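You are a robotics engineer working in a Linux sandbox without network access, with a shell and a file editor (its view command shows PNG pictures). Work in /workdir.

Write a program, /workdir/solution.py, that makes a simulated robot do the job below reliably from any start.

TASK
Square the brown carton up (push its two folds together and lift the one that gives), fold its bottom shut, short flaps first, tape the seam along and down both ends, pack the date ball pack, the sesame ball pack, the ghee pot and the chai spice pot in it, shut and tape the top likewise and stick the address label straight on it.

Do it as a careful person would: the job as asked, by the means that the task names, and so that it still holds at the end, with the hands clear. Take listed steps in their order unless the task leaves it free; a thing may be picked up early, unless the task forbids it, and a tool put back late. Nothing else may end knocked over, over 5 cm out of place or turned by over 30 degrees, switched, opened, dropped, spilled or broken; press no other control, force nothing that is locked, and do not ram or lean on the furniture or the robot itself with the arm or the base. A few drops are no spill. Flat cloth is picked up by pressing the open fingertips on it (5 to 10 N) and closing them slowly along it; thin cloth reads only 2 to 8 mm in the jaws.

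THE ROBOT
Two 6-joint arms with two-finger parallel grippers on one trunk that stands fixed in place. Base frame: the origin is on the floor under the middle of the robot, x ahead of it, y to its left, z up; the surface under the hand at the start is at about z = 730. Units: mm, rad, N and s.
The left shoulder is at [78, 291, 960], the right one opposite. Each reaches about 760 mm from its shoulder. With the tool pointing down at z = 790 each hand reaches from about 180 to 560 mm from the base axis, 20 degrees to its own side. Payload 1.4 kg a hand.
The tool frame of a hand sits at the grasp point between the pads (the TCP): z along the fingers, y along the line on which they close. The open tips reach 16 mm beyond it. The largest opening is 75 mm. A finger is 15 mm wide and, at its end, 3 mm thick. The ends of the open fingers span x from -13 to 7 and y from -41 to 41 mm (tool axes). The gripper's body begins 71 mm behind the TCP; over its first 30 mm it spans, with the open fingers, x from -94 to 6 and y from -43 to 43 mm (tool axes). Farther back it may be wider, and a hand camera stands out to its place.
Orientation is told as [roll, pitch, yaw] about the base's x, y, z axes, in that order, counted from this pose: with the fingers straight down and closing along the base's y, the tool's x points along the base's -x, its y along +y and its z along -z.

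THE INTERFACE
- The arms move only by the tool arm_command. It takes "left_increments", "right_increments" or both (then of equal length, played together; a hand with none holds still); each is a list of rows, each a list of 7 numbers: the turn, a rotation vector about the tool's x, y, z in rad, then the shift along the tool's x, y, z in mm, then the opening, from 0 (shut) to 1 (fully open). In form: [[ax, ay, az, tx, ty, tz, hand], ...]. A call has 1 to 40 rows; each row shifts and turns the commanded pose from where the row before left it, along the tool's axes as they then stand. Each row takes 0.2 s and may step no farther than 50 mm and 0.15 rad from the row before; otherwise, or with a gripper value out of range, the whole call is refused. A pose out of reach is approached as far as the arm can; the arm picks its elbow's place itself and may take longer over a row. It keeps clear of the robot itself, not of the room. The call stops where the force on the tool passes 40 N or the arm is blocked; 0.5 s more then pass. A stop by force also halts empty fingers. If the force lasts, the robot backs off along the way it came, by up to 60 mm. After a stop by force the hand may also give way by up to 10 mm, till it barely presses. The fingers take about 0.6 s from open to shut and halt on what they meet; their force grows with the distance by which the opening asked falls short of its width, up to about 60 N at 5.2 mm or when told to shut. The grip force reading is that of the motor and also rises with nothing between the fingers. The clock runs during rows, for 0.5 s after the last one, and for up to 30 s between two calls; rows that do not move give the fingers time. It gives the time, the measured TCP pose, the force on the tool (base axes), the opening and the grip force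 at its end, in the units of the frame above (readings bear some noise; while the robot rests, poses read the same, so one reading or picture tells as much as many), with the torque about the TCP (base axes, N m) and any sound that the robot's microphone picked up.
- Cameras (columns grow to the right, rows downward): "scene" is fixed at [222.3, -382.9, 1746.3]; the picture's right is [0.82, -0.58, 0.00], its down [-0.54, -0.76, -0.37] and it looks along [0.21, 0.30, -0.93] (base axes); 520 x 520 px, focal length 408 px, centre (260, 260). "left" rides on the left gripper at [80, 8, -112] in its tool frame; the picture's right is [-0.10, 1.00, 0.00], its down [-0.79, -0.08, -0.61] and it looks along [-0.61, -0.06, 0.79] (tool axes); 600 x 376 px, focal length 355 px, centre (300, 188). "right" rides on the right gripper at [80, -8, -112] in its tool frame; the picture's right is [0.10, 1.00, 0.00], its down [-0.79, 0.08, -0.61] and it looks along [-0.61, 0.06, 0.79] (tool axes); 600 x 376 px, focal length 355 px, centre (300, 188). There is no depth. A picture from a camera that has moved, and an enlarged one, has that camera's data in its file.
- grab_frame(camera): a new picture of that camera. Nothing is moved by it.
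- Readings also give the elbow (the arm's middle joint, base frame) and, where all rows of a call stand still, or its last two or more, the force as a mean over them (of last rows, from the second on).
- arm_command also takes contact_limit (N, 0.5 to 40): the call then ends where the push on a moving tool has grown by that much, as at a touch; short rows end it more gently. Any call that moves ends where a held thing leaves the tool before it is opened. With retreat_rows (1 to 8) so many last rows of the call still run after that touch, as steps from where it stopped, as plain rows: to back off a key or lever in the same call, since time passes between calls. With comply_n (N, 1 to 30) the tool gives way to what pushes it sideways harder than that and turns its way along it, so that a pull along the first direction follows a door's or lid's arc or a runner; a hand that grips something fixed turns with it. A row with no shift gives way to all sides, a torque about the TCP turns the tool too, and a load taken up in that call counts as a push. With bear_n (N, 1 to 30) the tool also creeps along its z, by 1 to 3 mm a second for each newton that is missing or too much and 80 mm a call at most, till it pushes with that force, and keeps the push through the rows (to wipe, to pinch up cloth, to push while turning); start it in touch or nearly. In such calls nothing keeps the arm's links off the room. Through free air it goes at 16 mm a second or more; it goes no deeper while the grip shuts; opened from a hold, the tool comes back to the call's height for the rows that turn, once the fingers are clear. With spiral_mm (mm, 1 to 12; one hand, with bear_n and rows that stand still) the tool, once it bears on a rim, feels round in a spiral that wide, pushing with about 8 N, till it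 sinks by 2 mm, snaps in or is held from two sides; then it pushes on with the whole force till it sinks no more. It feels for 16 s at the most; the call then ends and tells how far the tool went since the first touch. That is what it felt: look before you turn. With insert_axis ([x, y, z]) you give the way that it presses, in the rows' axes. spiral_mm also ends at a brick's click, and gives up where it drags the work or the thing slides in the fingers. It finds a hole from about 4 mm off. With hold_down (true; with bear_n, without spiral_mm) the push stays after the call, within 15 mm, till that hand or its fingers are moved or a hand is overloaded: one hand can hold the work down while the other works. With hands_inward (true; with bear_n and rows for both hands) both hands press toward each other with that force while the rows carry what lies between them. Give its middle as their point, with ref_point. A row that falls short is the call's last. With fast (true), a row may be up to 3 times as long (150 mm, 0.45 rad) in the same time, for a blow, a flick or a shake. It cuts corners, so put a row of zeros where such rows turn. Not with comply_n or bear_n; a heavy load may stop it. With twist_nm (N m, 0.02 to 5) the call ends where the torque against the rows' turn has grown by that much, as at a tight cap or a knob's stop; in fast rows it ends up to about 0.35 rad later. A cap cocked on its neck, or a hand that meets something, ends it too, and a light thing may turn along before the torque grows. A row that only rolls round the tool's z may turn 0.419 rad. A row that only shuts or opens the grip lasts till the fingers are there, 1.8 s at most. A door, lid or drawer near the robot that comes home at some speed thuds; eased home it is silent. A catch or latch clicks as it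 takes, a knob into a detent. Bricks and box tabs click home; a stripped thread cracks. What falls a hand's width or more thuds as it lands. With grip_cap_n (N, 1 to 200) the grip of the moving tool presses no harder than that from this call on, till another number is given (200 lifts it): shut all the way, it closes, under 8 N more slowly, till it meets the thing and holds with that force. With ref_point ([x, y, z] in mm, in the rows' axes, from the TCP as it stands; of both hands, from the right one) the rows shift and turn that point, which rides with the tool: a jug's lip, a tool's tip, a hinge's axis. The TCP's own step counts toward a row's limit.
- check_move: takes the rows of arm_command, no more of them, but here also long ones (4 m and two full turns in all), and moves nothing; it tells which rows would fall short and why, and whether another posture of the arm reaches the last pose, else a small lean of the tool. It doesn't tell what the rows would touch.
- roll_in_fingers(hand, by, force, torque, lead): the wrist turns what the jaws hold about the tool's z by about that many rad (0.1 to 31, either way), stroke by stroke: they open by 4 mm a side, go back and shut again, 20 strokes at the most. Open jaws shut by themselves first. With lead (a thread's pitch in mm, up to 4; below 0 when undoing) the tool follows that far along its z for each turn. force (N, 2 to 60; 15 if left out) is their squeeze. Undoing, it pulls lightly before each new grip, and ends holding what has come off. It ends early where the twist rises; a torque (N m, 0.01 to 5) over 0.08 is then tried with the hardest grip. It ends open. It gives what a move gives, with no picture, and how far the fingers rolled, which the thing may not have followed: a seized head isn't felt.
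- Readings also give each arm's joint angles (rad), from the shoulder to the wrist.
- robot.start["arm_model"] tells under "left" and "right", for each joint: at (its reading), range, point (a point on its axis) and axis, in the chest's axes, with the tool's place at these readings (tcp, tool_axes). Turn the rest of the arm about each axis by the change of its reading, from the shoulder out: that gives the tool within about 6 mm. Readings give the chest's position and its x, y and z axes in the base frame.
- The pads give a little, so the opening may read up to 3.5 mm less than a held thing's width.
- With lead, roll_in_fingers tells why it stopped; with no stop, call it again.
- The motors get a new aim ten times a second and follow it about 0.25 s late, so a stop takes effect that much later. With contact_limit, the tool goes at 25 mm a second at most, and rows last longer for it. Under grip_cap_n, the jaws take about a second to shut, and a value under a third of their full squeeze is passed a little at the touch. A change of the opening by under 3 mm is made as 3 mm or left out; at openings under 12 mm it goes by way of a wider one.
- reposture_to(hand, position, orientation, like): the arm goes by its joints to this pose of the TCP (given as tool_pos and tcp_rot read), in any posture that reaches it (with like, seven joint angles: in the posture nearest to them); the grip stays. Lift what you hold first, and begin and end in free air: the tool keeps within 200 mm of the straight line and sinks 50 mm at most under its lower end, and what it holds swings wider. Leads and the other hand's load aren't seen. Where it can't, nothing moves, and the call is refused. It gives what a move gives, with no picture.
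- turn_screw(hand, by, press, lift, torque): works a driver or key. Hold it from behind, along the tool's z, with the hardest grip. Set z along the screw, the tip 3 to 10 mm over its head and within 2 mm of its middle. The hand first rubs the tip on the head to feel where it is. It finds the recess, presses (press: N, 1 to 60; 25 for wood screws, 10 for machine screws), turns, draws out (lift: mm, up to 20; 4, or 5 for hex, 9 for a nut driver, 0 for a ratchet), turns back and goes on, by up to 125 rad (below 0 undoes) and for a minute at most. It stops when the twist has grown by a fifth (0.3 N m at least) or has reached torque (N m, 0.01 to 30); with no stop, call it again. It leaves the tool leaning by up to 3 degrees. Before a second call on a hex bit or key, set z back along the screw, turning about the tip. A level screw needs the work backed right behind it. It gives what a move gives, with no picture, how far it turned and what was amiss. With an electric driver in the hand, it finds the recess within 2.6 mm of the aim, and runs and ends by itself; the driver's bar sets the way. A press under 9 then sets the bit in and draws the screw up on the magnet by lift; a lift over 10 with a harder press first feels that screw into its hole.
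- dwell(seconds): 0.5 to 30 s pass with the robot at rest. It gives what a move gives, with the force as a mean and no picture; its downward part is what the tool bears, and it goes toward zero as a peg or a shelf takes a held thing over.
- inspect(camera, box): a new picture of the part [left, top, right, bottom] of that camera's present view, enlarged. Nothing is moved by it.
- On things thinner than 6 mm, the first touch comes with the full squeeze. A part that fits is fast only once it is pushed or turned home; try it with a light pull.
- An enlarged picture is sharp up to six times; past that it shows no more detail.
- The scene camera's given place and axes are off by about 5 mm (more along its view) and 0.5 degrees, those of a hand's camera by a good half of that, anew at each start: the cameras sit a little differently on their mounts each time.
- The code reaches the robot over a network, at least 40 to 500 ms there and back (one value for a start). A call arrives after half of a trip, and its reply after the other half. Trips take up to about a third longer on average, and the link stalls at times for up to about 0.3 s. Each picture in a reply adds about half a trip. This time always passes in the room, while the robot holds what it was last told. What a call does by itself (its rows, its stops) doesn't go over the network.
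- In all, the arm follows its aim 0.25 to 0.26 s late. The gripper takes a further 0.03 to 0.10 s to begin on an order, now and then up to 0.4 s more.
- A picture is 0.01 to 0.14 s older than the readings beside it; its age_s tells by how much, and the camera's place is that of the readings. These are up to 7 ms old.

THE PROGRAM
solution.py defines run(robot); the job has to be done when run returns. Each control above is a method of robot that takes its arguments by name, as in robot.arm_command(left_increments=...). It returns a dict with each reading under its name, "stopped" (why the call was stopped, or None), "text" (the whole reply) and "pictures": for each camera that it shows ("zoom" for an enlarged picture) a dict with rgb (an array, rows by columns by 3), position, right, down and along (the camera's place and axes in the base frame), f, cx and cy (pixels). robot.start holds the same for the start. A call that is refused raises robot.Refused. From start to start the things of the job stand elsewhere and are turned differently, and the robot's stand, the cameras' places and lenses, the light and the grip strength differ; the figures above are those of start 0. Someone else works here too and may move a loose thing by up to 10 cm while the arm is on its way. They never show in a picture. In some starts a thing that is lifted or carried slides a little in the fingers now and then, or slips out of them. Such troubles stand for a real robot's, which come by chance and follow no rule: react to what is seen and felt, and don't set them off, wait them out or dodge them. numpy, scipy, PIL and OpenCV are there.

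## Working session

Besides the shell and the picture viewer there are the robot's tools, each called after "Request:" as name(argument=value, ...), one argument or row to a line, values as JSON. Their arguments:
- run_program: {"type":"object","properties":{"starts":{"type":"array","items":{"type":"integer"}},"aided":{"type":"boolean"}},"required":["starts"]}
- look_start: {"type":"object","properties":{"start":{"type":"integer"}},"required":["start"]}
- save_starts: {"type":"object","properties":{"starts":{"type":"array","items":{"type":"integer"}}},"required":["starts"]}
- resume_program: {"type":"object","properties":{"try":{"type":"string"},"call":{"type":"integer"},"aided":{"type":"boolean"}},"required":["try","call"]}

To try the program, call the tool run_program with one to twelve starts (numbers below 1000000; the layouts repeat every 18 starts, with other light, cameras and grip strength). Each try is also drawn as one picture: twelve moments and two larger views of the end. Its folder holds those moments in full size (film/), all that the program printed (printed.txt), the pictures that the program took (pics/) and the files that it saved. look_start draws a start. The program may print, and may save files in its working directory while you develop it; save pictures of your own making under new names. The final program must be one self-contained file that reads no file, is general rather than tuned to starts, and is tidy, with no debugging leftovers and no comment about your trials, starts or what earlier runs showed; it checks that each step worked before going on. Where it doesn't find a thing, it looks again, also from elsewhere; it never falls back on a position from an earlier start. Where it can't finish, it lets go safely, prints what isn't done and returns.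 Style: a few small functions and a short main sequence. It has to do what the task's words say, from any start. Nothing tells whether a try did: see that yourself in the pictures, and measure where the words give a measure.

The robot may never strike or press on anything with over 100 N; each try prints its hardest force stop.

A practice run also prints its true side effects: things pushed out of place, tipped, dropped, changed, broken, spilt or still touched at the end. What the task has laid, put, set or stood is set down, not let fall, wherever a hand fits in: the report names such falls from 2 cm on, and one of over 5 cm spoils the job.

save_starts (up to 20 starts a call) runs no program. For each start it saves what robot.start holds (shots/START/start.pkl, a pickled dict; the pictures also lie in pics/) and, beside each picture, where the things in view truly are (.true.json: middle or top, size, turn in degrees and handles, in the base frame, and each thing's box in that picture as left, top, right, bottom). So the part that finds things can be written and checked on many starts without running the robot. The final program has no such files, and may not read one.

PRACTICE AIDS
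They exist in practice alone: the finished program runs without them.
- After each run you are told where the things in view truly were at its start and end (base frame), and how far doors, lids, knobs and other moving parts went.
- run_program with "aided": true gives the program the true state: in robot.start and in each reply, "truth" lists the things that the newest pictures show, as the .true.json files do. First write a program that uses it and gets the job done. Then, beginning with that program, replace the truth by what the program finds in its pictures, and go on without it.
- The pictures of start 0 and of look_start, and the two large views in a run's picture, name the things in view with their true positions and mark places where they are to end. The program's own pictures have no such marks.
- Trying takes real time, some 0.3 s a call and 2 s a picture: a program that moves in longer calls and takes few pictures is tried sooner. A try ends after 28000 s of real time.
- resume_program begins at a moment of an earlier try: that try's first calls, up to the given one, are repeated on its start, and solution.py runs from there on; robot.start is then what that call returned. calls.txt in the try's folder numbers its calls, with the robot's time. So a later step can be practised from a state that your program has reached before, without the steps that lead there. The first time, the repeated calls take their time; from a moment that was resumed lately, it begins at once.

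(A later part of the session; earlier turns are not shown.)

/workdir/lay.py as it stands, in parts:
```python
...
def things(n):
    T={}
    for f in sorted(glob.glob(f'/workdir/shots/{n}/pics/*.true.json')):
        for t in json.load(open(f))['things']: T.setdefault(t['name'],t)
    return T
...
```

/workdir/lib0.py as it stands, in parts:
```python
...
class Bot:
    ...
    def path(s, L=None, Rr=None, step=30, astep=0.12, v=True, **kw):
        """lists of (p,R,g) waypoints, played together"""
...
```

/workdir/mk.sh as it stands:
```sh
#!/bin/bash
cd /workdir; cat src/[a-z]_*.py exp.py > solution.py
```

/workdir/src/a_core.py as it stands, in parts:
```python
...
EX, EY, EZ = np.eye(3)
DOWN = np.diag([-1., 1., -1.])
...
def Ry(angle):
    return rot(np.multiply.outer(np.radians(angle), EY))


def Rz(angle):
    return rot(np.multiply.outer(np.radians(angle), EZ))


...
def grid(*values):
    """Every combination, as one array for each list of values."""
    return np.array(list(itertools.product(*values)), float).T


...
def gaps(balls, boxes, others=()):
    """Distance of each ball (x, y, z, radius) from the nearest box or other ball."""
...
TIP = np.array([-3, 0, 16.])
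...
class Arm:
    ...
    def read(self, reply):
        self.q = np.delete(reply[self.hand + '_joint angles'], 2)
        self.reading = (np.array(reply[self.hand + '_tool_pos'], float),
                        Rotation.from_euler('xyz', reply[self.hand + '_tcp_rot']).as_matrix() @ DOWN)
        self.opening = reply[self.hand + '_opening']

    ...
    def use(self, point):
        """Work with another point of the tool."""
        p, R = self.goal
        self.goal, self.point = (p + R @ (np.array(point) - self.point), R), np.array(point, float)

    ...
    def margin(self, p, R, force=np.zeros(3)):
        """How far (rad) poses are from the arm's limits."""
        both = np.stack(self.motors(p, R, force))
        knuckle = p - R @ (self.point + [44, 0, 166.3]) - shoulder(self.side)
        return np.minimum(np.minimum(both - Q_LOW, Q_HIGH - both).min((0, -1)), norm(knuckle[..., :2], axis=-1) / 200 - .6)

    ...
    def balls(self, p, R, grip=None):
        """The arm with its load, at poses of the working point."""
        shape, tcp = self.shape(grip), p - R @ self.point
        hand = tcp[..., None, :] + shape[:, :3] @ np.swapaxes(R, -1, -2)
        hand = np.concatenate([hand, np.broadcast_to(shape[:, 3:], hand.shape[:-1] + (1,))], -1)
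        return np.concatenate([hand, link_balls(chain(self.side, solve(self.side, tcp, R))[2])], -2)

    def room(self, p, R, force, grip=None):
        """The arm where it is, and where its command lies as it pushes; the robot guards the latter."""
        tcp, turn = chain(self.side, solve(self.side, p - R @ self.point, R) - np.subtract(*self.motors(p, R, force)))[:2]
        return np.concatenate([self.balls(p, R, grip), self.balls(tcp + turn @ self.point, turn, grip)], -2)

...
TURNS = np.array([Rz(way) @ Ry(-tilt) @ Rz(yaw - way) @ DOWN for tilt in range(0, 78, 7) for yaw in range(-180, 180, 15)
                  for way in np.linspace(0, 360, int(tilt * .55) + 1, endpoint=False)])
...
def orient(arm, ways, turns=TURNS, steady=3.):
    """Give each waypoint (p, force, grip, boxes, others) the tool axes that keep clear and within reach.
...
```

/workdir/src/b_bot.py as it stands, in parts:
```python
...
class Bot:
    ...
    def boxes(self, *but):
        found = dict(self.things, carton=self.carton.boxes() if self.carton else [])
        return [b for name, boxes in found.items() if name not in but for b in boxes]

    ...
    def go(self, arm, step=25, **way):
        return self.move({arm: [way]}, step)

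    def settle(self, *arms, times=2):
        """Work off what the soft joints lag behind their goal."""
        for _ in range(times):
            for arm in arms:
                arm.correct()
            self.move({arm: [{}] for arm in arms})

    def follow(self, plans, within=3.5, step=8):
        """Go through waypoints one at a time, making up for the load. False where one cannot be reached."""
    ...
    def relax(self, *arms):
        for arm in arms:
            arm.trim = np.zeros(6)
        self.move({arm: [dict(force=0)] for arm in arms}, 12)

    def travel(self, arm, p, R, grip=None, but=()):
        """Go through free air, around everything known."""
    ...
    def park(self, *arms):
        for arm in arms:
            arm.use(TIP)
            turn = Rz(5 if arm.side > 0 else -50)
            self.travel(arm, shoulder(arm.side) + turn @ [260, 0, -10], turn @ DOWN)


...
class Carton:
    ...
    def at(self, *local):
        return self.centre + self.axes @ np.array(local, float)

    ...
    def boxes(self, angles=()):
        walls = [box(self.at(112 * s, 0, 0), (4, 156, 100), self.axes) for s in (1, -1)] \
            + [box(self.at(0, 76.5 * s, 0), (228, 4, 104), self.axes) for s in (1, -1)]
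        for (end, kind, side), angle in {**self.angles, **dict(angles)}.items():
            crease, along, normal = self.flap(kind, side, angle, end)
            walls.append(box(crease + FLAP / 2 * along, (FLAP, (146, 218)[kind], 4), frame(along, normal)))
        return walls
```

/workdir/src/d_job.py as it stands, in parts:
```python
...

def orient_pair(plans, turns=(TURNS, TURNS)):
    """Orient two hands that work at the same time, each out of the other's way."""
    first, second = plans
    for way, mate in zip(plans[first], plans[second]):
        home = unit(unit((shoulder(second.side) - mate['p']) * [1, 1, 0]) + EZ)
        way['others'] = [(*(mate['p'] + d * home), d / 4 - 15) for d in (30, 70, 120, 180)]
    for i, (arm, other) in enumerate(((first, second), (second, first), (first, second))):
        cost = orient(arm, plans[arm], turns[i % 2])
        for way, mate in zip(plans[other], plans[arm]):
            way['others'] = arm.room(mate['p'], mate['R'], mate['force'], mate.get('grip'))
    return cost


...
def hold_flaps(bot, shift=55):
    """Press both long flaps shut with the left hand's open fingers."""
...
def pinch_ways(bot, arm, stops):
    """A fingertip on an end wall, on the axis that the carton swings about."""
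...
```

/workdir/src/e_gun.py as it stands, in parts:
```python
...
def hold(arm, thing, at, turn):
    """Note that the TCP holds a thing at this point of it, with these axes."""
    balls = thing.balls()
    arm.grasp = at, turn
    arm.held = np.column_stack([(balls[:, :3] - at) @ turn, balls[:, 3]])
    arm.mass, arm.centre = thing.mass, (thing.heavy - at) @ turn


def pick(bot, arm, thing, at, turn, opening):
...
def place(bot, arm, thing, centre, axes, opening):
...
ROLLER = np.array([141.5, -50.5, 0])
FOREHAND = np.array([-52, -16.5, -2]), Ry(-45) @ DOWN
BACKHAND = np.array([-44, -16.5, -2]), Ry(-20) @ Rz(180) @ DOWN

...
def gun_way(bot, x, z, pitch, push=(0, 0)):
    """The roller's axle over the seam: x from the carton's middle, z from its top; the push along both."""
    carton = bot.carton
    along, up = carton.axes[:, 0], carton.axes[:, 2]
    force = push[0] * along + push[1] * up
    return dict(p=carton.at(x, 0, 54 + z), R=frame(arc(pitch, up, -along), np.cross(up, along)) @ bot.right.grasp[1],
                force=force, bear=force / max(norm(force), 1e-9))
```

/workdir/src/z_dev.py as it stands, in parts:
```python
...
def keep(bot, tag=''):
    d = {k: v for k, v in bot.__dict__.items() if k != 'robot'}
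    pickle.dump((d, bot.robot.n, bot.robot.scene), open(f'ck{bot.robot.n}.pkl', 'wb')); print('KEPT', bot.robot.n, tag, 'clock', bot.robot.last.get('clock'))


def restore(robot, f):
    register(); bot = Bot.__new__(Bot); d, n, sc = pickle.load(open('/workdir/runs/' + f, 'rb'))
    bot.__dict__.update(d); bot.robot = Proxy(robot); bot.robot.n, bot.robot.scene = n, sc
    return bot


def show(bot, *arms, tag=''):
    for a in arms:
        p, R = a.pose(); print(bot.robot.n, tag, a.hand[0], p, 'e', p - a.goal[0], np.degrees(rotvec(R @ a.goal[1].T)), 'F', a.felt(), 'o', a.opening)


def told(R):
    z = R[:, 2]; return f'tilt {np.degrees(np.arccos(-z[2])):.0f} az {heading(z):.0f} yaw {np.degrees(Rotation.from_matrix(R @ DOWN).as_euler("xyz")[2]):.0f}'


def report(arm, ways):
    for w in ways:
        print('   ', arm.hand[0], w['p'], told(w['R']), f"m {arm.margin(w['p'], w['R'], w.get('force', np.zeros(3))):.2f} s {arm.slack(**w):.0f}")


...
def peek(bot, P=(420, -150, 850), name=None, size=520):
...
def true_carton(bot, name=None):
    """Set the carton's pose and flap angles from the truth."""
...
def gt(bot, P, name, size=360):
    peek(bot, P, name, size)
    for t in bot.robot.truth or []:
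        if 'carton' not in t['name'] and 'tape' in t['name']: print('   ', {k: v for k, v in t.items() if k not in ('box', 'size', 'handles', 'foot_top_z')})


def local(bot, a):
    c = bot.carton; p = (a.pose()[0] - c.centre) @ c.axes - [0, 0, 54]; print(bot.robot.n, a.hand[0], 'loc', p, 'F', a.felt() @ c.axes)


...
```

Request:
resume_program(
  try="053_start8",
  call=496,
  aided=true,
)

```text
start 8: the program ran to its end; ended at 955 s after 125 calls; force stops 0; side effects: none; picture: runs/054_start8/film.png
truly, at the start (base frame, mm): brown carton middle [397.0, -88.0, 732.0], turned -104.0 degrees; date ball pack middle [422.0, 142.0, 761.0], turned -153.0 degrees; brown carton inside top [354.0, -77.0, 808.0], turned -104.0 degrees; sesame ball pack middle [383.0, 217.0, 761.0], turned -153.0 degrees; ghee pot middle [380.0, 322.0, 763.0], turned -153.0 degrees; chai spice pot middle [300.0, 281.0, 761.0], turned -153.0 degrees; address label middle [612.0, 22.0, 805.0], turned -66.0 degrees; order board middle [376.0, 231.0, 736.0], turned -153.0 degrees; brown carton front bottom flap middle [311.0, -66.0, 732.0], turned to 0.0 degrees (shut 90.0, open 0.0); brown carton left bottom flap middle [323.0, -33.0, 738.0], turned to 0.0 degrees (shut 90.0, open 0.0); brown carton left wall middle [405.0, -54.0, 738.0], turned to 2.0 degrees (shut 90.0, open 0.0); brown carton back bottom flap middle [273.0, -211.0, 741.0], turned to 0.0 degrees (shut 90.0, open 0.0); brown carton back wall middle [360.0, -233.0, 741.0], turned to 178.0 degrees (shut 90.0, open 0.0); brown carton left top flap middle [488.0, -75.0, 738.0], turned to 0.0 degrees (shut 90.0, open 0.0); brown carton front top flap middle [483.0, -110.0, 732.0], turned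 to 0.0 degrees (shut 90.0, open 0.0); brown carton back top flap middle [446.0, -255.0, 741.0], turned to 0.0 degrees (shut 90.0, open 0.0)
truly, at the end (base frame, mm): brown carton middle [500.0, -71.0, 782.0], turned -58.0 degrees; sesame ball pack middle [449.0, -79.0, 756.0], turned 122.0 degrees; ghee pot middle [408.0, -131.0, 796.0], turned -111.0 degrees; chai spice pot middle [456.0, -76.0, 794.0], turned 70.0 degrees; address label middle [612.0, 22.0, 805.0], turned -66.0 degrees; order board middle [376.0, 231.0, 736.0], turned -153.0 degrees; red tape gun middle [345.0, -521.0, 759.0], turned 43.0 degrees; brown carton left wall middle [377.0, -18.0, 782.0], turned to 87.6 degrees (shut 90.0, open 0.0); brown carton left top flap middle [399.0, -50.0, 830.0], turned to 88.6 degrees (shut 90.0, open 0.0); brown carton back top flap middle [398.0, -140.0, 856.0], turned to 53.1 degrees (shut 90.0, open 0.0); brown carton back wall middle [372.0, -156.0, 782.0], turned to 92.4 degrees (shut 90.0, open 0.0); brown carton right top flap middle [474.0, -177.0, 826.0], turned to 94.2 degrees (shut 90.0, open 0.0); brown carton right wall middle [495.0, -209.0, 782.0], turned to 87.6 degrees (shut 90.0, open 0.0); brown carton front top flap middle [475.0, -86.0, 858.0], turned to 48.3 degrees (shut 90.0, open 0.0)
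truly, parts that move: brown carton front bottom flap turns from 90 (shut) to 0 (open) degrees: 0 at the start, 0 to 90 on the way, 90 at the end; brown carton left bottom flap turns from 90 (shut) to 0 (open) degrees: 0 at the start, 0 to 89.7 on the way, 89.7 at the end; brown carton left wall turns from 90 (shut) to 0 (open) degrees: 2 at the start, 2 to 87.6 on the way, 87.6 at the end; brown carton back bottom flap turns from 90 (shut) to 0 (open) degrees: 0 at the start, 0 to 90.1 on the way, 90 at the end; brown carton back wall turns from 90 (shut) to 0 (open) degrees: 178 at the start, 92.4 to 178 on the way, 92.4 at the end; brown carton left top flap turns from 90 (shut) to 0 (open) degrees: 0 at the start, 0 to 101 on the way, 88.6 at the end; brown carton front top flap turns from 90 (shut) to 0 (open) degrees: 0 at the start, 0 to 90.3 on the way, 48.3 at the end; brown carton back top flap turns from 90 (shut) to 0 (open) degrees: 0 at the start, 0 to 90.5 on the way, 53.1 at the end
] o 66.3
  T 584 n88 C[500, -71, 782] y-58 t90 bB90 bT90 bW92 fB90 fT1 lB90 lT98 lW88 rT94
KEPT 584  clock 900.9
    l [486.6  -6.7 893.5] tilt 42 az -105 yaw -85 m 0.35 s 23
    l [444.7 -33.4 888. ] tilt 42 az -105 yaw -85 m 0.52 s 9
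    l [416.  -51.8 840.6] tilt 42 az -105 yaw -85 m 0.71 s 6
595  l [467.6 -16.7 892.8] e [-3.   0.2 -0.7] [-0.1  1.   0.1] F [-0.2 -0.8 -0.4] o 0.0
595  r [370.6 -81.  838. ] e [2.9 1.6 2.5] [ 0.5 -0.4 -0. ] F [  2.7   0.1 -10.7] o 45.6
  T 596 n0 C[500, -70, 782] y-58 t90 bB90 bT90 bW92 fB90 fT3 lB90 lT90 lW88 rT94
597  l [461.4 -21.6 893. ] e [-2.1 -0.2 -0.6] [ 0.   0.3 -0.2] F [-2.4 -1.9 -0.8] o 0.0
597  r [368.5 -80.5 837.4] e [0.8 2.1 1.9] [ 0.1 -0.4  0.1] F [ 4.3  0.2 -8.8] o 45.6
  T 598 n8 C[500, -71, 782] y-58 t90 bB90 bT90 bW92 fB90 fT9 lB90 lT90 lW88 rT94
599  l [455.2 -26.1 891.6] e [ 0.5  0.8 -0.5] [ 0.1 -0.2 -0.3] F [-4.  -3.1 -2.3] o 0.0
599  r [369.8 -82.2 837.7] e [2.1 0.3 2.2] [ 0.  -0.5 -0.2] F [ 5.6  1.2 -8.5] o 45.6
  T 600 n18 C[500, -71, 782] y-58 t90 bB90 bT90 bW92 fB90 fT15 lB90 lT90 lW88 rT94
601  l [447.3 -31.9 888.7] e [2.6 1.5 0.7] [ 0.4 -0.6  0.3] F [-3.7 -3.3 -3.8] o 0.0
601  r [369.6 -82.3 837.7] e [1.9 0.3 2.2] [ 0.  -0.5 -0.2] F [ 4.7  0.5 -8. ] o 45.6
  T 602 n30 C[500, -71, 782] y-58 t90 bB90 bT90 bW92 fB90 fT25 lB90 lT90 lW88 rT94
604  l [433.6 -40.9 878.4] e [-0.  -0.4 -1. ] [ 0.3 -0.3  0.1] F [-3.  -3.2 -5.1] o 0.0
604  r [369.2 -82.  837.8] e [1.4 0.6 2.3] [ 0.  -0.4  0.1] F [ 3.2 -0.6 -7.4] o 45.2
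  T 605 n45 C[500, -71, 782] y-58 t90 bB90 bT90 bW92 fB90 fT44 lB90 lT90 lW88 rT94
609  l [423.6 -45.9 864.1] e [-1.1  0.3 -3.7] [ 0.3  0.2 -0. ] F [-1.8 -0.5 -2.8] o 0.0
609  r [368.3 -81.7 838. ] e [0.6 0.8 2.5] [ 0.2 -0.3  0.2] F [ 1.5 -2.2 -7.5] o 45.2
  T 610 n60 C[500, -71, 782] y-58 t90 bB90 bT90 bW92 fB90 fT64 lB90 lT90 lW88 rT94
612  l [419.8 -48.8 853.7] e [ 1.2  1.3 -0.2] [ 0.1 -0.2  0.4] F [-0.2 -1.3 -5.6] o 0.0
612  r [369.1 -81.8 838.6] e [1.4 0.7 3.1] [ 0.  -0.7  0.2] F [-0.7 -3.9 -6.9] o 44.9
  T 613 n75 C[500, -71, 782] y-58 t90 bB90 bT90 bW92 fB90 fT77 lB90 lT90 lW88 rT94
615  l [417.  -49.5 841.2] e [1.  2.2 0.6] [ 0.4 -0.1  0.2] F [ 1.3 -2.1 -6.8] o 0.0
615  r [368.4 -81.8 838.8] e [0.7 0.7 3.3] [-0.1 -0.7  0.2] F [-2.9 -5.7 -5.5] o 44.5
  T 616 n88 C[500, -71, 782] y-58 t90 bB90 bT90 bW92 fB90 fT90 lB90 lT90 lW88 rT94
  T 621 long C[500, -71, 782] y-58 t90 bT53 bW92 lB90 lT89 lW88 rT94 rW88
   carton moved [ 0.9 -0.6  0.4] [ 0.4 -0.1 -0.4] res 4.4
KEPT 621  clock 955.0
```

```bash
cd /workdir; for r in 045 046 047 048; do echo "--- $r"; sed -n '/^def run/,$p' runs/${r}_start8/solution.py; done; grep -E '^  T|moved|!!' runs/054_start8/printed.txt | head -20; cat /tmp/h.py; cat t3.py
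```

```text
--- 045
def run(robot):
    bot = restore(robot, '044_start8/ck194.pkl'); l, r = bot.arms
    gun = bot.gun = Thing('red tape gun', GUN, .5, (25, 0, 0)); gun.centre, gun.axes = np.array([395, -492, 759.]), Rz(0)
    bot.things[gun.name] = gun.boxes()
    turn_gun(bot, gun); print(gun.centre, heading(gun.axes[:, 0])); gt(bot, gun.centre, 'g0'); keep(bot)
    pick(bot, r, gun, *BACKHAND, 55); gt(bot, gun.centre, 'g1'); save(bot.robot.grab_frame(camera='right')['pictures']['right'], 'h1')
    r.use((ROLLER - r.grasp[0]) @ r.grasp[1])
    for s, pitch in ((-184, 184), (-134, 182), (-114, 175), (-50, 165), (50, 150), (114, 135), (134, 128), (184, 128), (184, 144)):
        w = gun_way(bot, s, pitch, 8); print(s, pitch, w['p'], told(w['R']), f"m {r.margin(w['p'], w['R'], w['force']):.2f}", gaps(r.room(w['p'], w['R'], w['force']), (), bot.other(r)).min())
    w = gun_way(bot, -184, 184, 0, 35)
    bot.travel(r, w['p'], w['R']); bot.settle(r); show(bot, r); gt(bot, w['p'] + 60 * EZ, 'g2'); keep(bot)
--- 046
def run(robot):
    bot = restore(robot, '045_start8/ck225.pkl'); l, r = bot.arms; c = bot.carton
    P = c.at(-70, 0, 54)
    bot.follow({r: [gun_way(bot, -184, 184, 0, 8)]}, 2); show(bot, r)
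    for f in (2, 5):
        bot.go(r, 4, **gun_way(bot, -184, 184, f)); show(bot, l, r)
    gt(bot, P, 'a0'); keep(bot)
    for i, (s, pitch) in enumerate(((-160, 184), (-134, 184), (-124, 182), (-114, 178), (-85, 172), (-55, 168))):
        bot.go(r, 4, **gun_way(bot, s, pitch, 5 if s < -114 else 9)); show(bot, l, r, tag=s)
        gt(bot, P, f'b{i}')
    keep(bot)
--- 047
def run(robot):
    bot = restore(robot, '046_start8/ck229.pkl'); l, r = bot.arms; c = bot.carton
    P = c.at(0, 0, 54)
    def do(*a):
        bot.follow({r: [gun_way(bot, *a)]}, 3, 5); local(bot, r)
    for a in ((-126, -28, 184, (5, 0)), (-126, -6, 184, (4, 0)), (-126, 6, 182, (.5, 0)), (-122, 18, 178), (-102, 17, 172)): do(*a)
    gt(bot, P, 'a0')
    for a in ((-102, 12, 172, (0, -2)), (-102, 12, 172, (0, -8)), (-75, 12, 170, (0, -8)), (-45, 12, 168, (0, -8)), (-20, 12, 168, (0, -8))): do(*a)
    gt(bot, P, 'a1'); keep(bot)
    bot.relax(l); bot.go(l, p=l.goal[0] - 80 * l.goal[1][:, 2]); gt(bot, P, 'a2')
    bot.park(l)
    l.use([0, 0, 0]); Rl = Rz(-60) @ Ry(-45) @ DOWN; bot.travel(l, np.array([330, 260, 1000.]), Rl, 1)
    for a in ((10, 12, 162, (0, -8)), (40, 12, 155, (0, -8)), (70, 12, 148, (0, -8)), (100, 12, 140, (0, -6))): do(*a)
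    gt(bot, P, 'a3'); keep(bot)
    for a in ((104, 12, 140, (0, -1)), (118, 16, 138), (132, 10, 134), (132, -10, 130), (130, -45, 128)): do(*a)
    gt(bot, P, 'a4'); save(bot.robot.grab_frame(camera='left')['pictures']['left'], 'h4'); keep(bot)
    for a in ((130, -45, 134), (131, -45, 140), (133, -45, 146), (135, -45, 152), (138, -45, 158)): do(*a)
    do(170, -30, 150)
    gt(bot, P, 'a5'); save(bot.robot.grab_frame(camera='left')['pictures']['left'], 'h5')
--- 048
def run(robot):
    bot = restore(robot, '047_start8/ck254.pkl'); l, r = bot.arms; c = bot.carton
    P = c.at(0, 0, 54)
    def do(*a):
        bot.follow({r: [gun_way(bot, *a)]}, 3, 5); print(a[2], end=' '); local(bot, r)
    bot.relax(l); bot.go(l, p=l.goal[0] - 80 * l.goal[1][:, 2])
    bot.park(l)
    do(-20, 12, 172, (0, -2))
    for a in ((5, 12, 176, (0, -2)), (5, 12, 176, (0, -3)), (25, 12, 180, (0, -3)), (25, 12, 180, (0, -4)), (45, 12, 185, (0, -4))): do(*a)
    gt(bot, P, 'a3')
    for p in range(195, 250, 7): do(45, 12, p, (0, -3))
    gt(bot, P, 'a4')
    do(45, 25, 200); do(60, 16, 175); do(60, 12, 175, (0, -6)); do(85, 12, 175, (0, -6))
    for z in (20, 40, 55, 70, 85, 100, 120): do(85, z, 165)
    gt(bot, P, 'a5')
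  T 505 s1 C[496, -67, 782] y-58 t90 bT0 bW92 fT1 lB90 lT2 lW88 rB90 rT7 rW88
  T 511 s3 C[497, -67, 782] y-58 t90 bT0 bW92 fT1 lB90 lT13 lW88 rB90 rT18 rW88
  T 515 s5 C[497, -67, 782] y-58 t90 bT0 bW92 fT1 lB90 lT44 lW88 rB90 rT43 rW88
  T 521 s7 C[497, -67, 782] y-58 t90 bT0 bW92 fT1 lB90 lT74 lW88 rB90 rT66 rW88
  T 525 s9 C[497, -67, 782] y-58 t90 bT0 bW92 fT1 lB90 lT101 lW88 rB90 rT93 rW88
  T 530 s11 C[497, -67, 782] y-58 t90 bT0 bW92 fT1 lB90 lT101 lW88 rB90 rT131 rW88
  T 538 s13 C[499, -70, 782] y-58 t90 bB90 bT0 fT1 lB90 lT101 lW88 rB90 rT160 rW88
  T 544 short C[499, -70, 782] y-58 t90 bT0 bW92 fT1 lT60 lW88 rT94 rW88
   carton moved [ 2.4 -3.  -0. ] [ 0.  -0.   0.1] res 5.3
  T 556 brace C[499, -70, 782] y-58 t90 bB90 bT0 bW92 fB90 fT1 lB90 lT97 lW88 rT94
  T 564 n0 C[499, -70, 782] y-58 t90 bB90 bT6 bW92 fB90 fT0 lB90 lT95 lW88 rT94
  T 569 n8 C[499, -70, 782] y-58 t90 bB90 bT13 bW92 fB90 fT1 lB90 lT95 lW88 rT94
  T 572 n18 C[500, -70, 782] y-58 t90 bB90 bT21 bW92 fB90 fT1 lB90 lT95 lW88 rT94
  T 575 n30 C[500, -70, 782] y-58 t90 bB90 bT35 bW92 fB90 fT1 lB90 lT96 lW88 rT94
  T 577 n45 C[500, -70, 782] y-58 t90 bB90 bT46 bW92 fB90 fT1 lB90 lT96 lW88 rT94
  T 579 n60 C[500, -71, 782] y-58 t90 bB90 bT62 bW92 fB90 fT1 lB90 lT96 lW88 rT94
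  T 581 n75 C[500, -71, 782] y-58 t90 bB90 bT77 bW92 fB90 fT1 lB90 lT97 lW88 rT94
  T 584 n88 C[500, -71, 782] y-58 t90 bB90 bT90 bW92 fB90 fT1 lB90 lT98 lW88 rT94
  T 596 n0 C[500, -70, 782] y-58 t90 bB90 bT90 bW92 fB90 fT3 lB90 lT90 lW88 rT94
  T 598 n8 C[500, -71, 782] y-58 t90 bB90 bT90 bW92 fB90 fT9 lB90 lT90 lW88 rT94
import pickle,numpy as np,os
src=open('/workdir/solution.py').read(); exec(compile(src,'s','exec'))
class F: start=pickle.load(open('/workdir/shots/8/start.pkl','rb')); Refused=KeyError
exec(open('/tmp/h.py').read())
import lay
bot=restore(F,'045_start8/ck225.pkl'); l,r=bot.arms; gun=bot.gun
def roller(c,yaw,H,x,z,n,pitch,turn,f=4):
    t=Rz(yaw)[:,0]; return np.r_[c,H]+x*t+z*EZ, frame(arc(pitch,EZ,-t),np.cross(EZ,t))@turn, -f*(n[0]*t+n[1]*EZ)
for beta in (0,10):
  hold(r,gun,np.array([-44,-16.5,-2]),Ry(-beta)@Rz(180)@DOWN); r.point=(ROLLER-r.grasp[0])@r.grasp[1]; tu=r.grasp[1]
  print('beta',beta)
  for x in (460,430,400,370,340,310):
    line=f'{x} '
    for y in (-40,-80,-120,-160,-200,-240):
      b=max((min(min(r.margin(*roller((x,y),yaw,H,s*126,z,(s,0),124 if s>0 else 184,tu)) for z in (0,-45) for s in (1,-1)) for H in (910,836)),yaw) for yaw in range(115,146,5))
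      line+=f' {b[0]:5.2f}@{b[1]}'
    print(line)
X,Y=grid(range(290,470,10),range(-280,0,10))
for n in range(18):
    T=lay.things(n); p=T['date ball pack']; s=T['sesame ball pack']; A=Rz(p['yaw'])
    mid=np.mean([T[k]['centre'] for k in T if k.endswith(('pack','pot'))],0)
    cb=T['order board']['centre'] if 'order board' in T else mid
    lab=T['address label']; G=Rz(lab['yaw']); v=G[:,1]*np.sign(G[0,1])
    B=[box(np.r_[cb[:2],0],(170,270,100),A)]; Fd=[box(np.r_[lab['centre'][:2],0]+13*v,(120,144,100),G)]
    rim=np.array([(a,b,0) for a in np.linspace(-114,114,9) for b in (-79,79)]+[(a,b,0) for a in (-114,114) for b in np.linspace(-79,79,7)])
    res=[]
    for x,y in zip(X,Y):
        P=np.c_[rim@Rz(128).T+[x,y,0],np.zeros(len(rim))]
        if gaps(P,B).min()>15 and gaps(P,Fd).min()>35: res.append((round(np.hypot(x-60,y-300)),int(x),int(y)))
    print(n,[min([q for q in res if q[1]==x],default=None) for x in (310,340,370,400,430)])
```

```bash
cd /workdir && cat runs/047_start8/printed.txt | cut -c1-170 | head -90
```

```text
  !! 230 heard: rip
233 r loc [-127.2    2.6  -28.5] F [5.2 1.  1.4]
  !! 234 heard: rip
  !! 236 heard: rip
237 r loc [-122.3   -7.4    3. ] F [ 3.6  2.  -0.2]
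241 r loc [-120.4    2.1    6.5] F [0.3 0.9 0.5]
243 r loc [-119.8   -0.6   18.8] F [0.  2.3 1.7]
244 r loc [-103.5    1.1   17.3] F [0.1 1.5 0.9]
  T 245 a0 C[359, -155, 856] y-76 t90 bB90 bW92 fB90 fT2 lB90 lT1 lW88 rB92 rW88
    {'name': 'red tape gun', 'centre': [469.0, -268.0, 1075.0], 'yaw': -77.0, 'tilt': 90}
247 r loc [-102.7    1.1   10.6] F [ 0.2  0.7 -1.4]
248 r loc [-102.4   -0.    10.3] F [ 0.3  0.7 -6.9]
  !! 249 heard: rip
251 r loc [-77.3   0.3  11.1] F [ 1.3  0.4 -7.3]
  !! 252 heard: rip
252 r loc [-43.4  -0.3  10.2] F [ 1.2  0.8 -7. ]
  !! 253 heard: rip
253 r loc [-19.8  -1.1  11.4] F [ 1.2  0.7 -7.2]
  T 254 a1 C[359, -155, 856] y-76 t90 bB90 bW92 fB90 fT2 lB90 lT1 lW88 rB92 rW88
    {'name': 'red tape gun', 'centre': [452.0, -177.0, 1069.0], 'yaw': -78.0, 'tilt': 90}
KEPT 254  clock 410.5
  T 257 a2 C[360, -155, 856] y-76 t90 bB90 bW92 fB90 fT2 lB90 lT1 lW88 rB92 rW88
    {'name': 'red tape gun', 'centre': [452.0, -177.0, 1070.0], 'yaw': -78.0, 'tilt': 90}
  !! 260 heard: rip, rip
261 r loc [12.5 -1.  11.5] F [ 0.9  1.  -6.9]
  !! 262 heard: rip
263 r loc [37.4  1.2 11. ] F [ 1.4  1.1 -6.8]
  !! 264 heard: rip, rip
264 r loc [70.5 -0.4 11.3] F [ 1.5  1.4 -6.8]
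  !! 265 heard: rip, rip
265 r loc [102.7   0.3  10.4] F [ 1.3  1.3 -4.9]
  T 266 a3 C[360, -155, 856] y-76 t90 bB90 bW92 fB90 fT2 lB90 lT1 lW88 rB92 rW88
    {'name': 'red tape gun', 'centre': [412.0, 12.0, 1061.0], 'yaw': -78.0, 'tilt': 90}
KEPT 266  clock 438.4
269 r loc [106.7  -0.6   9.7] F [ 0.3  0.9 -0.8]
271 r loc [117.7   0.2  16.2] F [0.5 1.7 0.4]
272 r loc [130.4   1.3  11. ] F [0.8 0.4 1.6]
274 r loc [131.    0.2  -7.7] F [0.7 1.3 0.2]
275 r loc [131.4   0.7 -43.2] F [ 0.6 -0.6  1.2]
  T 276 a4 C[360, -155, 856] y-76 t90 bB90 bW92 fB90 fT1 lB90 lT1 lW88 rB92
    {'name': 'red tape gun', 'centre': [401.0, 67.0, 996.0], 'yaw': -78.0, 'tilt': 91}
KEPT 277  clock 452.1
279 r loc [129.8   1.  -47. ] F [0.4 0.2 0.5]
281 r loc [130.5   1.  -46.9] F [0.6 1.6 0.5]
282 r loc [134.1  -0.7 -44.7] F [0.6 1.3 1.1]
283 r loc [135.7  -1.9 -43.6] F [0.5 1.8 0.7]
284 r loc [140.2  -0.1 -44.1] F [0.3 1.4 0.5]
286 r loc [167.9   0.  -27.8] F [0.3 0.9 0.4]
  T 287 a5 C[360, -155, 856] y-76 t90 bB90 bT1 bW92 fB90 fT1 lB90 lT1 lW88 rB92
    {'name': 'red tape gun', 'centre': [404.0, 53.0, 1029.0], 'yaw': -78.0, 'tilt': 90}
```

```bash
cd /workdir && cat > t4.py <<'E'
exec(open('/tmp/h.py').read())
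bot=restore(F,'054_start8/ck621.pkl'); l,r=bot.arms; gun=bot.gun; c=bot.carton
del bot.things[gun.name]
for beta in (10,20):
  hold(r,gun,np.array([-44,-16.5,-2]),Ry(-beta)@Rz(180)@DOWN); r.point=(ROLLER-r.grasp[0])@r.grasp[1]; r.grip=.3
  for cx,cy,yaw in ((435,-112,122),(435,-112,130),(435,-112,138),(400,-170,130),(400,-170,138)):
   for H in (782,856):
    c.centre=np.array([cx,cy,H*1.]); c.axes=Rz(yaw); c.angles={k:90.*(k[0]>0 or H<800) for k in c.angles}
    W=[gun_way(bot,*a) for a in ((-126,-60,184,(5,0)),(-126,0,184,(5,0)),(-102,12,172,(0,-8)),(100,12,140,(0,-6)),(126,0,128,(-5,0)),(126,-60,124,(-5,0)))]
    m=[r.margin(w['p'],w['R'],w['force']) for w in W]
    others=np.vstack([r.room(w['p'],w['R'],w['force']) for w in W[3:]])
    l.point=TIP; l.grip=0
    x,y,k=grid(range(-40,61,25),(-62,-48),range(len(TURNS))); k=k.astype(int)
    way=dict(p=c.centre+np.c_[x,y,54+0*x]@c.axes.T,turns=TURNS[k],force=-12*EZ,grip=0,boxes=bot.boxes(),others=others)
    cost=orient(l,[way])
    print(beta,cx,cy,yaw,H,np.round(m,2).tolist(),f'cost {cost:.1f}',(way['p']-c.centre)@c.axes,told(way['R']),f"m {l.margin(way['p'],way['R'],way['force']):.2f} gap {gaps(l.room(way['p'],way['R'],way['force']),(),others).min():.0f}", 'table',gaps(r.balls(W[-1]['p'],W[-1]['R']),bot.things['table']).min().round())
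E
OMP_NUM_THREADS=1 python3 t4.py
```

```text
10 435 -112 122 782 [0.48, 0.6, 0.48, 0.54, 0.25, 0.22] cost 6.5 [ 60. -62.  54.] tilt 63 az -103 yaw 72 m 0.28 gap 18 table 49.0
10 435 -112 122 856 [0.61, 0.61, 0.73, 0.54, 0.25, 0.22] cost 15.0 [ 60. -62.  54.] tilt 70 az -111 yaw -19 m 0.18 gap 10 table 123.0
10 435 -112 130 782 [0.47, 0.47, 0.56, 0.42, 0.35, 0.31] cost 1.0 [ 60. -62.  54.] tilt 42 az -105 yaw -15 m 0.67 gap 27 table 49.0
10 435 -112 130 856 [0.47, 0.48, 0.81, 0.63, 0.35, 0.31] cost 1.1 [ 60. -62.  54.] tilt 56 az -93 yaw -19 m 0.52 gap 27 table 123.0
10 435 -112 138 782 [0.35, 0.35, 0.65, 0.28, 0.31, 0.2] cost 0.8 [ 60. -62.  54.] tilt 28 az -112 yaw -29 m 0.43 gap 39 table 49.0
10 435 -112 138 856 [0.35, 0.35, 0.65, 0.51, 0.46, 0.35] cost 0.9 [ 60. -62.  54.] tilt 28 az -90 yaw -27 m 0.53 gap 27 table 123.0
10 400 -170 130 782 [0.29, 0.29, 0.46, 0.21, 0.25, 0.21] cost 0.9 [ 60. -62.  54.] tilt 28 az -112 yaw -29 m 0.28 gap 31 table 49.0
10 400 -170 130 856 [0.29, 0.3, 0.62, 0.45, 0.25, 0.21] cost 0.9 [ 60. -48.  54.] tilt 35 az -108 yaw -28 m 0.34 gap 29 table 123.0
10 400 -170 138 782 [0.19, 0.19, 0.47, 0.09, 0.1, 0.03] cost 0.8 [ 60. -62.  54.] tilt 28 az -112 yaw -29 m 0.43 gap 40 table 49.0
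10 400 -170 138 856 [0.19, 0.19, 0.47, 0.33, 0.3, 0.13] cost 0.9 [ 60. -62.  54.] tilt 28 az -90 yaw -27 m 0.55 gap 27 table 123.0
20 435 -112 122 782 [0.63, 0.63, 0.65, 0.45, 0.11, 0.07] cost 6.5 [ 60. -62.  54.] tilt 63 az -103 yaw 72 m 0.28 gap 18 table 49.0
20 435 -112 122 856 [0.63, 0.64, 0.93, 0.46, 0.11, 0.07] cost 13.1 [ 60. -62.  54.] tilt 70 az -111 yaw -19 m 0.18 gap 12 table 123.0
20 435 -112 130 782 [0.51, 0.51, 0.73, 0.57, 0.19, 0.15] cost 0.9 [ 60. -62.  54.] tilt 42 az -105 yaw -15 m 0.67 gap 30 table 49.0
20 435 -112 130 856 [0.51, 0.51, 0.9, 0.57, 0.2, 0.15] cost 1.1 [ 60. -62.  54.] tilt 56 az -93 yaw -30 m 0.52 gap 26 table 123.0
20 435 -112 138 782 [0.4, 0.4, 0.75, 0.45, 0.29, 0.24] cost 0.8 [ 60. -62.  54.] tilt 28 az -112 yaw -29 m 0.43 gap 40 table 49.0
20 435 -112 138 856 [0.4, 0.4, 0.75, 0.7, 0.29, 0.24] cost 0.9 [ 60. -62.  54.] tilt 28 az -90 yaw -27 m 0.53 gap 27 table 123.0
20 400 -170 130 782 [0.35, 0.36, 0.63, 0.4, 0.1, 0.06] cost 0.9 [ 60. -62.  54.] tilt 28 az -112 yaw -29 m 0.28 gap 35 table 49.0
20 400 -170 130 856 [0.36, 0.36, 0.73, 0.51, 0.11, 0.06] cost 0.9 [ 60. -48.  54.] tilt 35 az -108 yaw -28 m 0.34 gap 29 table 123.0
20 400 -170 138 782 [0.26, 0.27, 0.59, 0.27, 0.17, 0.12] cost 0.8 [ 60. -62.  54.] tilt 28 az -112 yaw -29 m 0.43 gap 39 table 49.0
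20 400 -170 138 856 [0.27, 0.27, 0.59, 0.43, 0.17, 0.12] cost 0.9 [ 35. -62.  54.] tilt 28 az -90 yaw -27 m 0.34 gap 32 table 123.0
```

```bash
cd /workdir && python3 - <<'E'
s=open('src/e_gun.py').read()
s=s.replace("Ry(-20) @ Rz(180) @ DOWN","Ry(-14) @ Rz(180) @ DOWN")
s+='''

def press_top(bot, others):
    """Hold the carton down with the left hand's shut fingers, beside the seam."""
    carton, left = bot.carton, bot.left
    left.use(TIP)
    x, y, k = grid((-10, 25, 60), (-62,), range(len(TURNS)))
    way = dict(p=carton.centre + np.column_stack([x, y, 55 + 0 * x]) @ carton.axes.T, turns=TURNS[k.astype(int)],
               force=-13 * EZ, grip=0, boxes=bot.boxes(), others=others)
    orient(left, [way]); report(left, [way])
    bot.travel(left, way['p'] + 25 * EZ, way['R'], 0)
    bot.follow({left: [dict(p=way['p'] + 4 * EZ), dict(p=way['p'], force=-6 * EZ, bear=EZ), dict(way, bear=EZ)]})


def tape_seam(bot, leg=75):
    """Up the right end, along the seam and down the left end; then draw the gun off, which cuts the tape."""
    left, right = bot.arms
    right.use((ROLLER - right.grasp[0]) @ right.grasp[1])
    first = [gun_way(bot, *way) for way in (
        (-160, -leg, 184), (-134, -leg, 184), (-126, -leg, 184, (2, 0)), (-126, -leg, 184, (5, 0)),
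        *((-126, z, 184, (5, 0)) for z in np.linspace(-leg, -8, 7)[1:]), (-126, 6, 182, (.5, 0)), (-122, 18, 178), (-102, 17, 172),
        (-102, 12, 172, (0, -2)), *((x, 12, 170, (0, -8)) for x in (-102, -75, -45, -20)))]
    second = [gun_way(bot, *way) for way in (
        *((x, 12, 165 - x / 4, (0, -7)) for x in (10, 40, 70, 102)), (104, 12, 140, (0, -1)), (118, 16, 136), (132, 10, 130),
        (132, -8, 126), (126, -8, 124, (-2, 0)), *((126, z, 124, (-4.5, 0)) for z in np.linspace(-8, -leg, 7)),
        (126, -leg, 124, (-1, 0)), (150, -leg, 128), (190, 10 - leg, 135), (225, 25 - leg, 140))]
    bot.travel(right, first[0]['p'], first[0]['R'])
    for i, way in enumerate(first):
        bot.follow({right: [way]}, 3, 5); local(bot, right)
        if i in (3, 17): keep(bot)
    bot.relax(left)
    bot.go(left, p=left.goal[0] - 80 * left.goal[1][:, 2])
    press_top(bot, np.vstack([right.room(way['p'], way['R'], way['force']) for way in second[:-2:2]]))
    show(bot, left); peek(bot, bot.carton.centre, 'hold'); keep(bot)
    for i, way in enumerate(second):
        bot.follow({right: [way]}, 3, 5); local(bot, right)
        if i in (9, 15): peek(bot, bot.carton.centre, f'far{i}')
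    bot.relax(left)
    bot.go(left, p=left.goal[0] + 40 * EZ)
'''
open('src/e_gun.py','w').write(s)
E
cat > exp.py <<'E'
def run(robot):
    bot = restore(robot, '054_start8/ck621.pkl'); l, r = bot.arms; c = bot.carton; gun = bot.gun
    gun.centre, gun.axes = np.array([345, -521, 759.]), Rz(43)
    pick(bot, r, gun, *BACKHAND, 55); gt(bot, gun.centre, 'g1')
    hold_flaps(bot); keep(bot)
    tape_seam(bot); bot.park(l); keep(bot)
    place(bot, r, gun, gun.centre, gun.axes, 55); bot.park(r); gt(bot, gun.centre, 'g2'); true_carton(bot, 'done'); keep(bot)
E
./mk.sh && OMP_NUM_THREADS=1 python3 dry.py 8 | grep -v loc
```

```text
    l [406.7 -67.8 906.1] tilt 15 az -57 yaw -58 m 0.37 s 105
    l [406.9 -67.3 836.1] tilt 15 az -57 yaw -58 m 0.61 s 108
    l [456.7 -30.1 837.4] tilt 77 az -117 yaw 139 m 0.08 s -9
dry time 8.9 sim 152.8
```

```bash
cd /workdir && cat >> src/d_job.py <<'E'


def carry_carton(bot, path, force=4):
    """Pinch the end walls between two fingertips and lead them through these (middle, heading) stops."""
    stops = [(*path[0], 0, 25), (*path[0], 0, 5), *((*stop, force, 0) for stop in path), (*path[-1], 0, 0), (*path[-1], 0, 28)]
    for arm in bot.arms:
        arm.use(TIP)
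    plans = {arm: pinch_ways(bot, arm, [(middle, Rz(yaw)[:, 0], f, off) for middle, yaw, f, off in stops]) for arm in bot.arms}
    orient_pair(plans, steady=20)
    for arm, ways in plans.items():
        report(arm, [ways[0], ways[-1]])
        bot.travel(arm, ways[0]['p'], ways[0]['R'], 0)
    bot.settle(*plans)
    bot.follow({arm: ways[1:] for arm, ways in plans.items()})
E
python3 - <<'E'
s=open('/workdir/src/d_job.py').read()
s=s.replace("def orient_pair(plans, turns=(TURNS, TURNS)):","def orient_pair(plans, steady=3):").replace("cost = orient(arm, plans[arm], turns[i % 2])","cost = orient(arm, plans[arm], steady=steady)").replace("for i, (arm, other) in enumerate(((first, second), (second, first), (first, second))):","for arm, other in ((first, second), (second, first), (first, second)):")
open('/workdir/src/d_job.py','w').write(s)
E
cat > exp.py <<'E'
def run(robot):
    bot = restore(robot, '054_start8/ck621.pkl'); l, r = bot.arms; c = bot.carton; gun = bot.gun
    M = c.at(0, 0, 25); S = np.array([425, -125, M[2]])
    carry_carton(bot, [(M, 122), (M + 8 * EZ, 122), (S + 8 * EZ, 133), (S - 1 * EZ, 133)], 7)
    c.centre, c.axes = S - 25 * EZ, Rz(133); bot.park(l, r); true_carton(bot, 'shift'); keep(bot)
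    gun.centre, gun.axes = np.array([345, -521, 759.]), Rz(43)
    pick(bot, r, gun, *BACKHAND, 55); gt(bot, gun.centre, 'g1')
    hold_flaps(bot); keep(bot)
    tape_seam(bot); bot.park(l); keep(bot)
    place(bot, r, gun, gun.centre, gun.axes, 55); bot.park(r); gt(bot, gun.centre, 'g2'); true_carton(bot, 'done'); keep(bot)
E
./mk.sh && OMP_NUM_THREADS=1 python3 dry.py 8 | grep -v loc
```

```text
    l [361.4   5.8 806.9] tilt 63 az -72 yaw 31 m 0.36 s 30
    l [326.8 -19.7 805.9] tilt 63 az -72 yaw 31 m 0.27 s 28
    r [ 510.9 -233.3  806.9] tilt 63 az 93 yaw -142 m 0.35 s 24
    r [ 523.2 -230.3  805.9] tilt 63 az 93 yaw -142 m 0.33 s 23
    l [387.5 -84.8 905.9] tilt 15 az -47 yaw -47 m 0.39 s 107
    l [387.5 -84.8 835.9] tilt 15 az -47 yaw -47 m 0.62 s 108
    l [429.4 -38.8 836.9] tilt 35 az -108 yaw -28 m 0.59 s 6
dry time 13.3 sim 168.60000000000002
```

Request:
resume_program(
  try="054_start8",
  call=621,
  aided=true,
)

```text
start 8: the program crashed; ended at 1089 s after 82 calls; force stops 0; side effects: post carton front top is still touched; post gun is still touched; picture: runs/055_start8/film.png
truly, at the start (base frame, mm): brown carton middle [397.0, -88.0, 732.0], turned -104.0 degrees; date ball pack middle [422.0, 142.0, 761.0], turned -153.0 degrees; brown carton inside top [354.0, -77.0, 808.0], turned -104.0 degrees; sesame ball pack middle [383.0, 217.0, 761.0], turned -153.0 degrees; ghee pot middle [380.0, 322.0, 763.0], turned -153.0 degrees; chai spice pot middle [300.0, 281.0, 761.0], turned -153.0 degrees; address label middle [612.0, 22.0, 805.0], turned -66.0 degrees; order board middle [376.0, 231.0, 736.0], turned -153.0 degrees; brown carton front bottom flap middle [311.0, -66.0, 732.0], turned to 0.0 degrees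 (shut 90.0, open 0.0); brown carton left bottom flap middle [323.0, -33.0, 738.0], turned to 0.0 degrees (shut 90.0, open 0.0); brown carton left wall middle [405.0, -54.0, 738.0], turned to 2.0 degrees (shut 90.0, open 0.0); brown carton back bottom flap middle [273.0, -211.0, 741.0], turned to 0.0 degrees (shut 90.0, open 0.0); brown carton back wall middle [360.0, -233.0, 741.0], turned to 178.0 degrees (shut 90.0, open 0.0); brown carton left top flap middle [488.0, -75.0, 738.0], turned to 0.0 degrees (shut 90.0, open 0.0); brown carton front top flap middle [483.0, -110.0, 732.0], turned to 0.0 degrees (shut 90.0, open 0.0); brown carton back top flap middle [446.0, -255.0, 741.0], turned to 0.0 degrees (shut 90.0, open 0.0)
truly, at the end (base frame, mm): brown carton middle [493.0, -69.0, 782.0], turned -53.0 degrees; address label middle [612.0, 22.0, 805.0], turned -66.0 degrees; brown carton left top flap middle [391.0, -58.0, 829.0], turned to 90.1 degrees (shut 90.0, open 0.0); red tape gun middle [485.0, -175.0, 995.0], turned -59.0 degrees; brown carton front top flap middle [463.0, -92.0, 833.0], turned to 90.4 degrees (shut 90.0, open 0.0); brown carton left wall middle [366.0, -28.0, 782.0], turned to 87.6 degrees (shut 90.0, open 0.0); brown carton back top flap middle [405.0, -143.0, 833.0], turned to 90.3 degrees (shut 90.0, open 0.0); brown carton back wall middle [374.0, -166.0, 782.0], turned to 92.4 degrees (shut 90.0, open 0.0); brown carton right top flap middle [477.0, -177.0, 826.0], turned to 94.0 degrees (shut 90.0, open 0.0); brown carton right wall middle [501.0, -207.0, 782.0], turned to 87.6 degrees (shut 90.0, open 0.0); label feeder middle [636.0, 32.0, 767.0], turned -66.0 degrees; order board middle [376.0, 231.0, 736.0], turned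 -153.0 degrees; carton leaflet middle [717.0, -280.0, 863.0], turned -92.0 degrees
truly, parts that move: brown carton front bottom flap turns from 90 (shut) to 0 (open) degrees: 0 at the start, 0 to 90 on the way, 90 at the end; brown carton left bottom flap turns from 90 (shut) to 0 (open) degrees: 0 at the start, 0 to 89.7 on the way, 89.7 at the end; brown carton left wall turns from 90 (shut) to 0 (open) degrees: 2 at the start, 2 to 87.6 on the way, 87.6 at the end; brown carton back bottom flap turns from 90 (shut) to 0 (open) degrees: 0 at the start, 0 to 0 on the way, 0 at the end; brown carton back wall turns from 90 (shut) to 0 (open) degrees: 178 at the start, 92.4 to 178 on the way, 92.4 at the end; brown carton left top flap turns from 90 (shut) to 0 (open) degrees: 0 at the start, 0 to 101 on the way, 90.1 at the end; brown carton front top flap turns from 90 (shut) to 0 (open) degrees: 0 at the start, 0 to 90.4 on the way, 90.4 at the end; brown carton back top flap turns from 90 (shut) to 0 (open) degrees: 0 at the start, 0 to 90.5 on the way, 90.3 at the end
8] F [5.4 3.1 2.1]
683 r loc [-125.7   -0.2   -9.3] F [5.2 3.9 2.3]
684 r loc [-114.4    2.3    7.9] F [0.  2.3 1. ]
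688 r loc [-123.     1.    18.6] F [0.5 2.  1.1]
689 r loc [-101.3   -0.5   14.7] F [0.3 2.8 1.9]
690 r loc [-103.5    0.7    9.1] F [0.6 3.5 0.9]
  !! 691 heard: rip
692 r loc [-104.5    0.6    9.2] F [ 0.8  3.  -4.6]
  !! 694 heard: rip
695 r loc [-75.   -1.   10.1] F [ 1.8  4.5 -3.2]
  !! 696 heard: rip
  !! 698 the left forearm leant on something, up to 5 N
698 r loc [-47.3   1.8   9.8] F [ 1.1  1.5 -6.2]
  !! 699 right hand out of reach, approached as far as the arm can: row 2 (row 2: the arm would meet the other arm; short by 4.0 mm and 0.0 rad)
  !! 699 the left forearm leant on something, up to 6 N
699 r loc [-47.2   6.    6.1] F [ 0.5  0.2 -4.6]
KEPT 699  clock 1078.3
  !! 700 left hand out of reach, approached as far as the arm can: row 1 (row 1: the arm would meet the other arm; short by 10.0 mm and 0.035 rad)
  !! 700 the left forearm leant on something, up to 5 N
  !! 701 left hand out of reach, approached as far as the arm can: row 1 (row 1: the arm would meet the other arm; short by 19.0 mm and 0.0 rad)
  !! 701 the left forearm leant on something, up to 4 N
    l [446.9 -32.5 837. ] tilt 63 az -103 yaw -7 m 0.33 s 5
  !! 702 left hand out of reach, approached as far as the arm can: row 1 (row 1: the arm would meet the other arm; short by 14.0 mm and 0.0 rad)
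  !! 702 the left forearm leant on something, up to 6 N
  !! 703 left hand out of reach, approached as far as the arm can: row 1 (row 1: the arm would meet the other arm; short by 14.0 mm and 0.0 rad)
Traceback (most recent call last):
  File "solution.py", line 1002, in run
    tape_seam(bot); bot.park(l); keep(bot)
    ~~~~~~~~~^^^^^
  File "solution.py", line 751, in tape_seam
    press_top(bot, np.vstack([right.room(way['p'], way['R'], way['force']) for way in second[:-2:2]]))
    ~~~~~~~~~^^^^^^^^^^^^^^^^^^^^^^^^^^^^^^^^^^^^^^^^^^^^^^^^^^^^^^^^^^^^^^^^^^^^^^^^^^^^^^^^^^^^^^^^^
  File "solution.py", line 729, in press_top
    bot.travel(left, way['p'] + 25 * EZ, way['R'], 0)
    ~~~~~~~~~~^^^^^^^^^^^^^^^^^^^^^^^^^^^^^^^^^^^^^^^
  File "solution.py", line 419, in travel
    raise Failed(f'the {arm.hand} arm is held up')
sol.Failed: the left arm is held up
```

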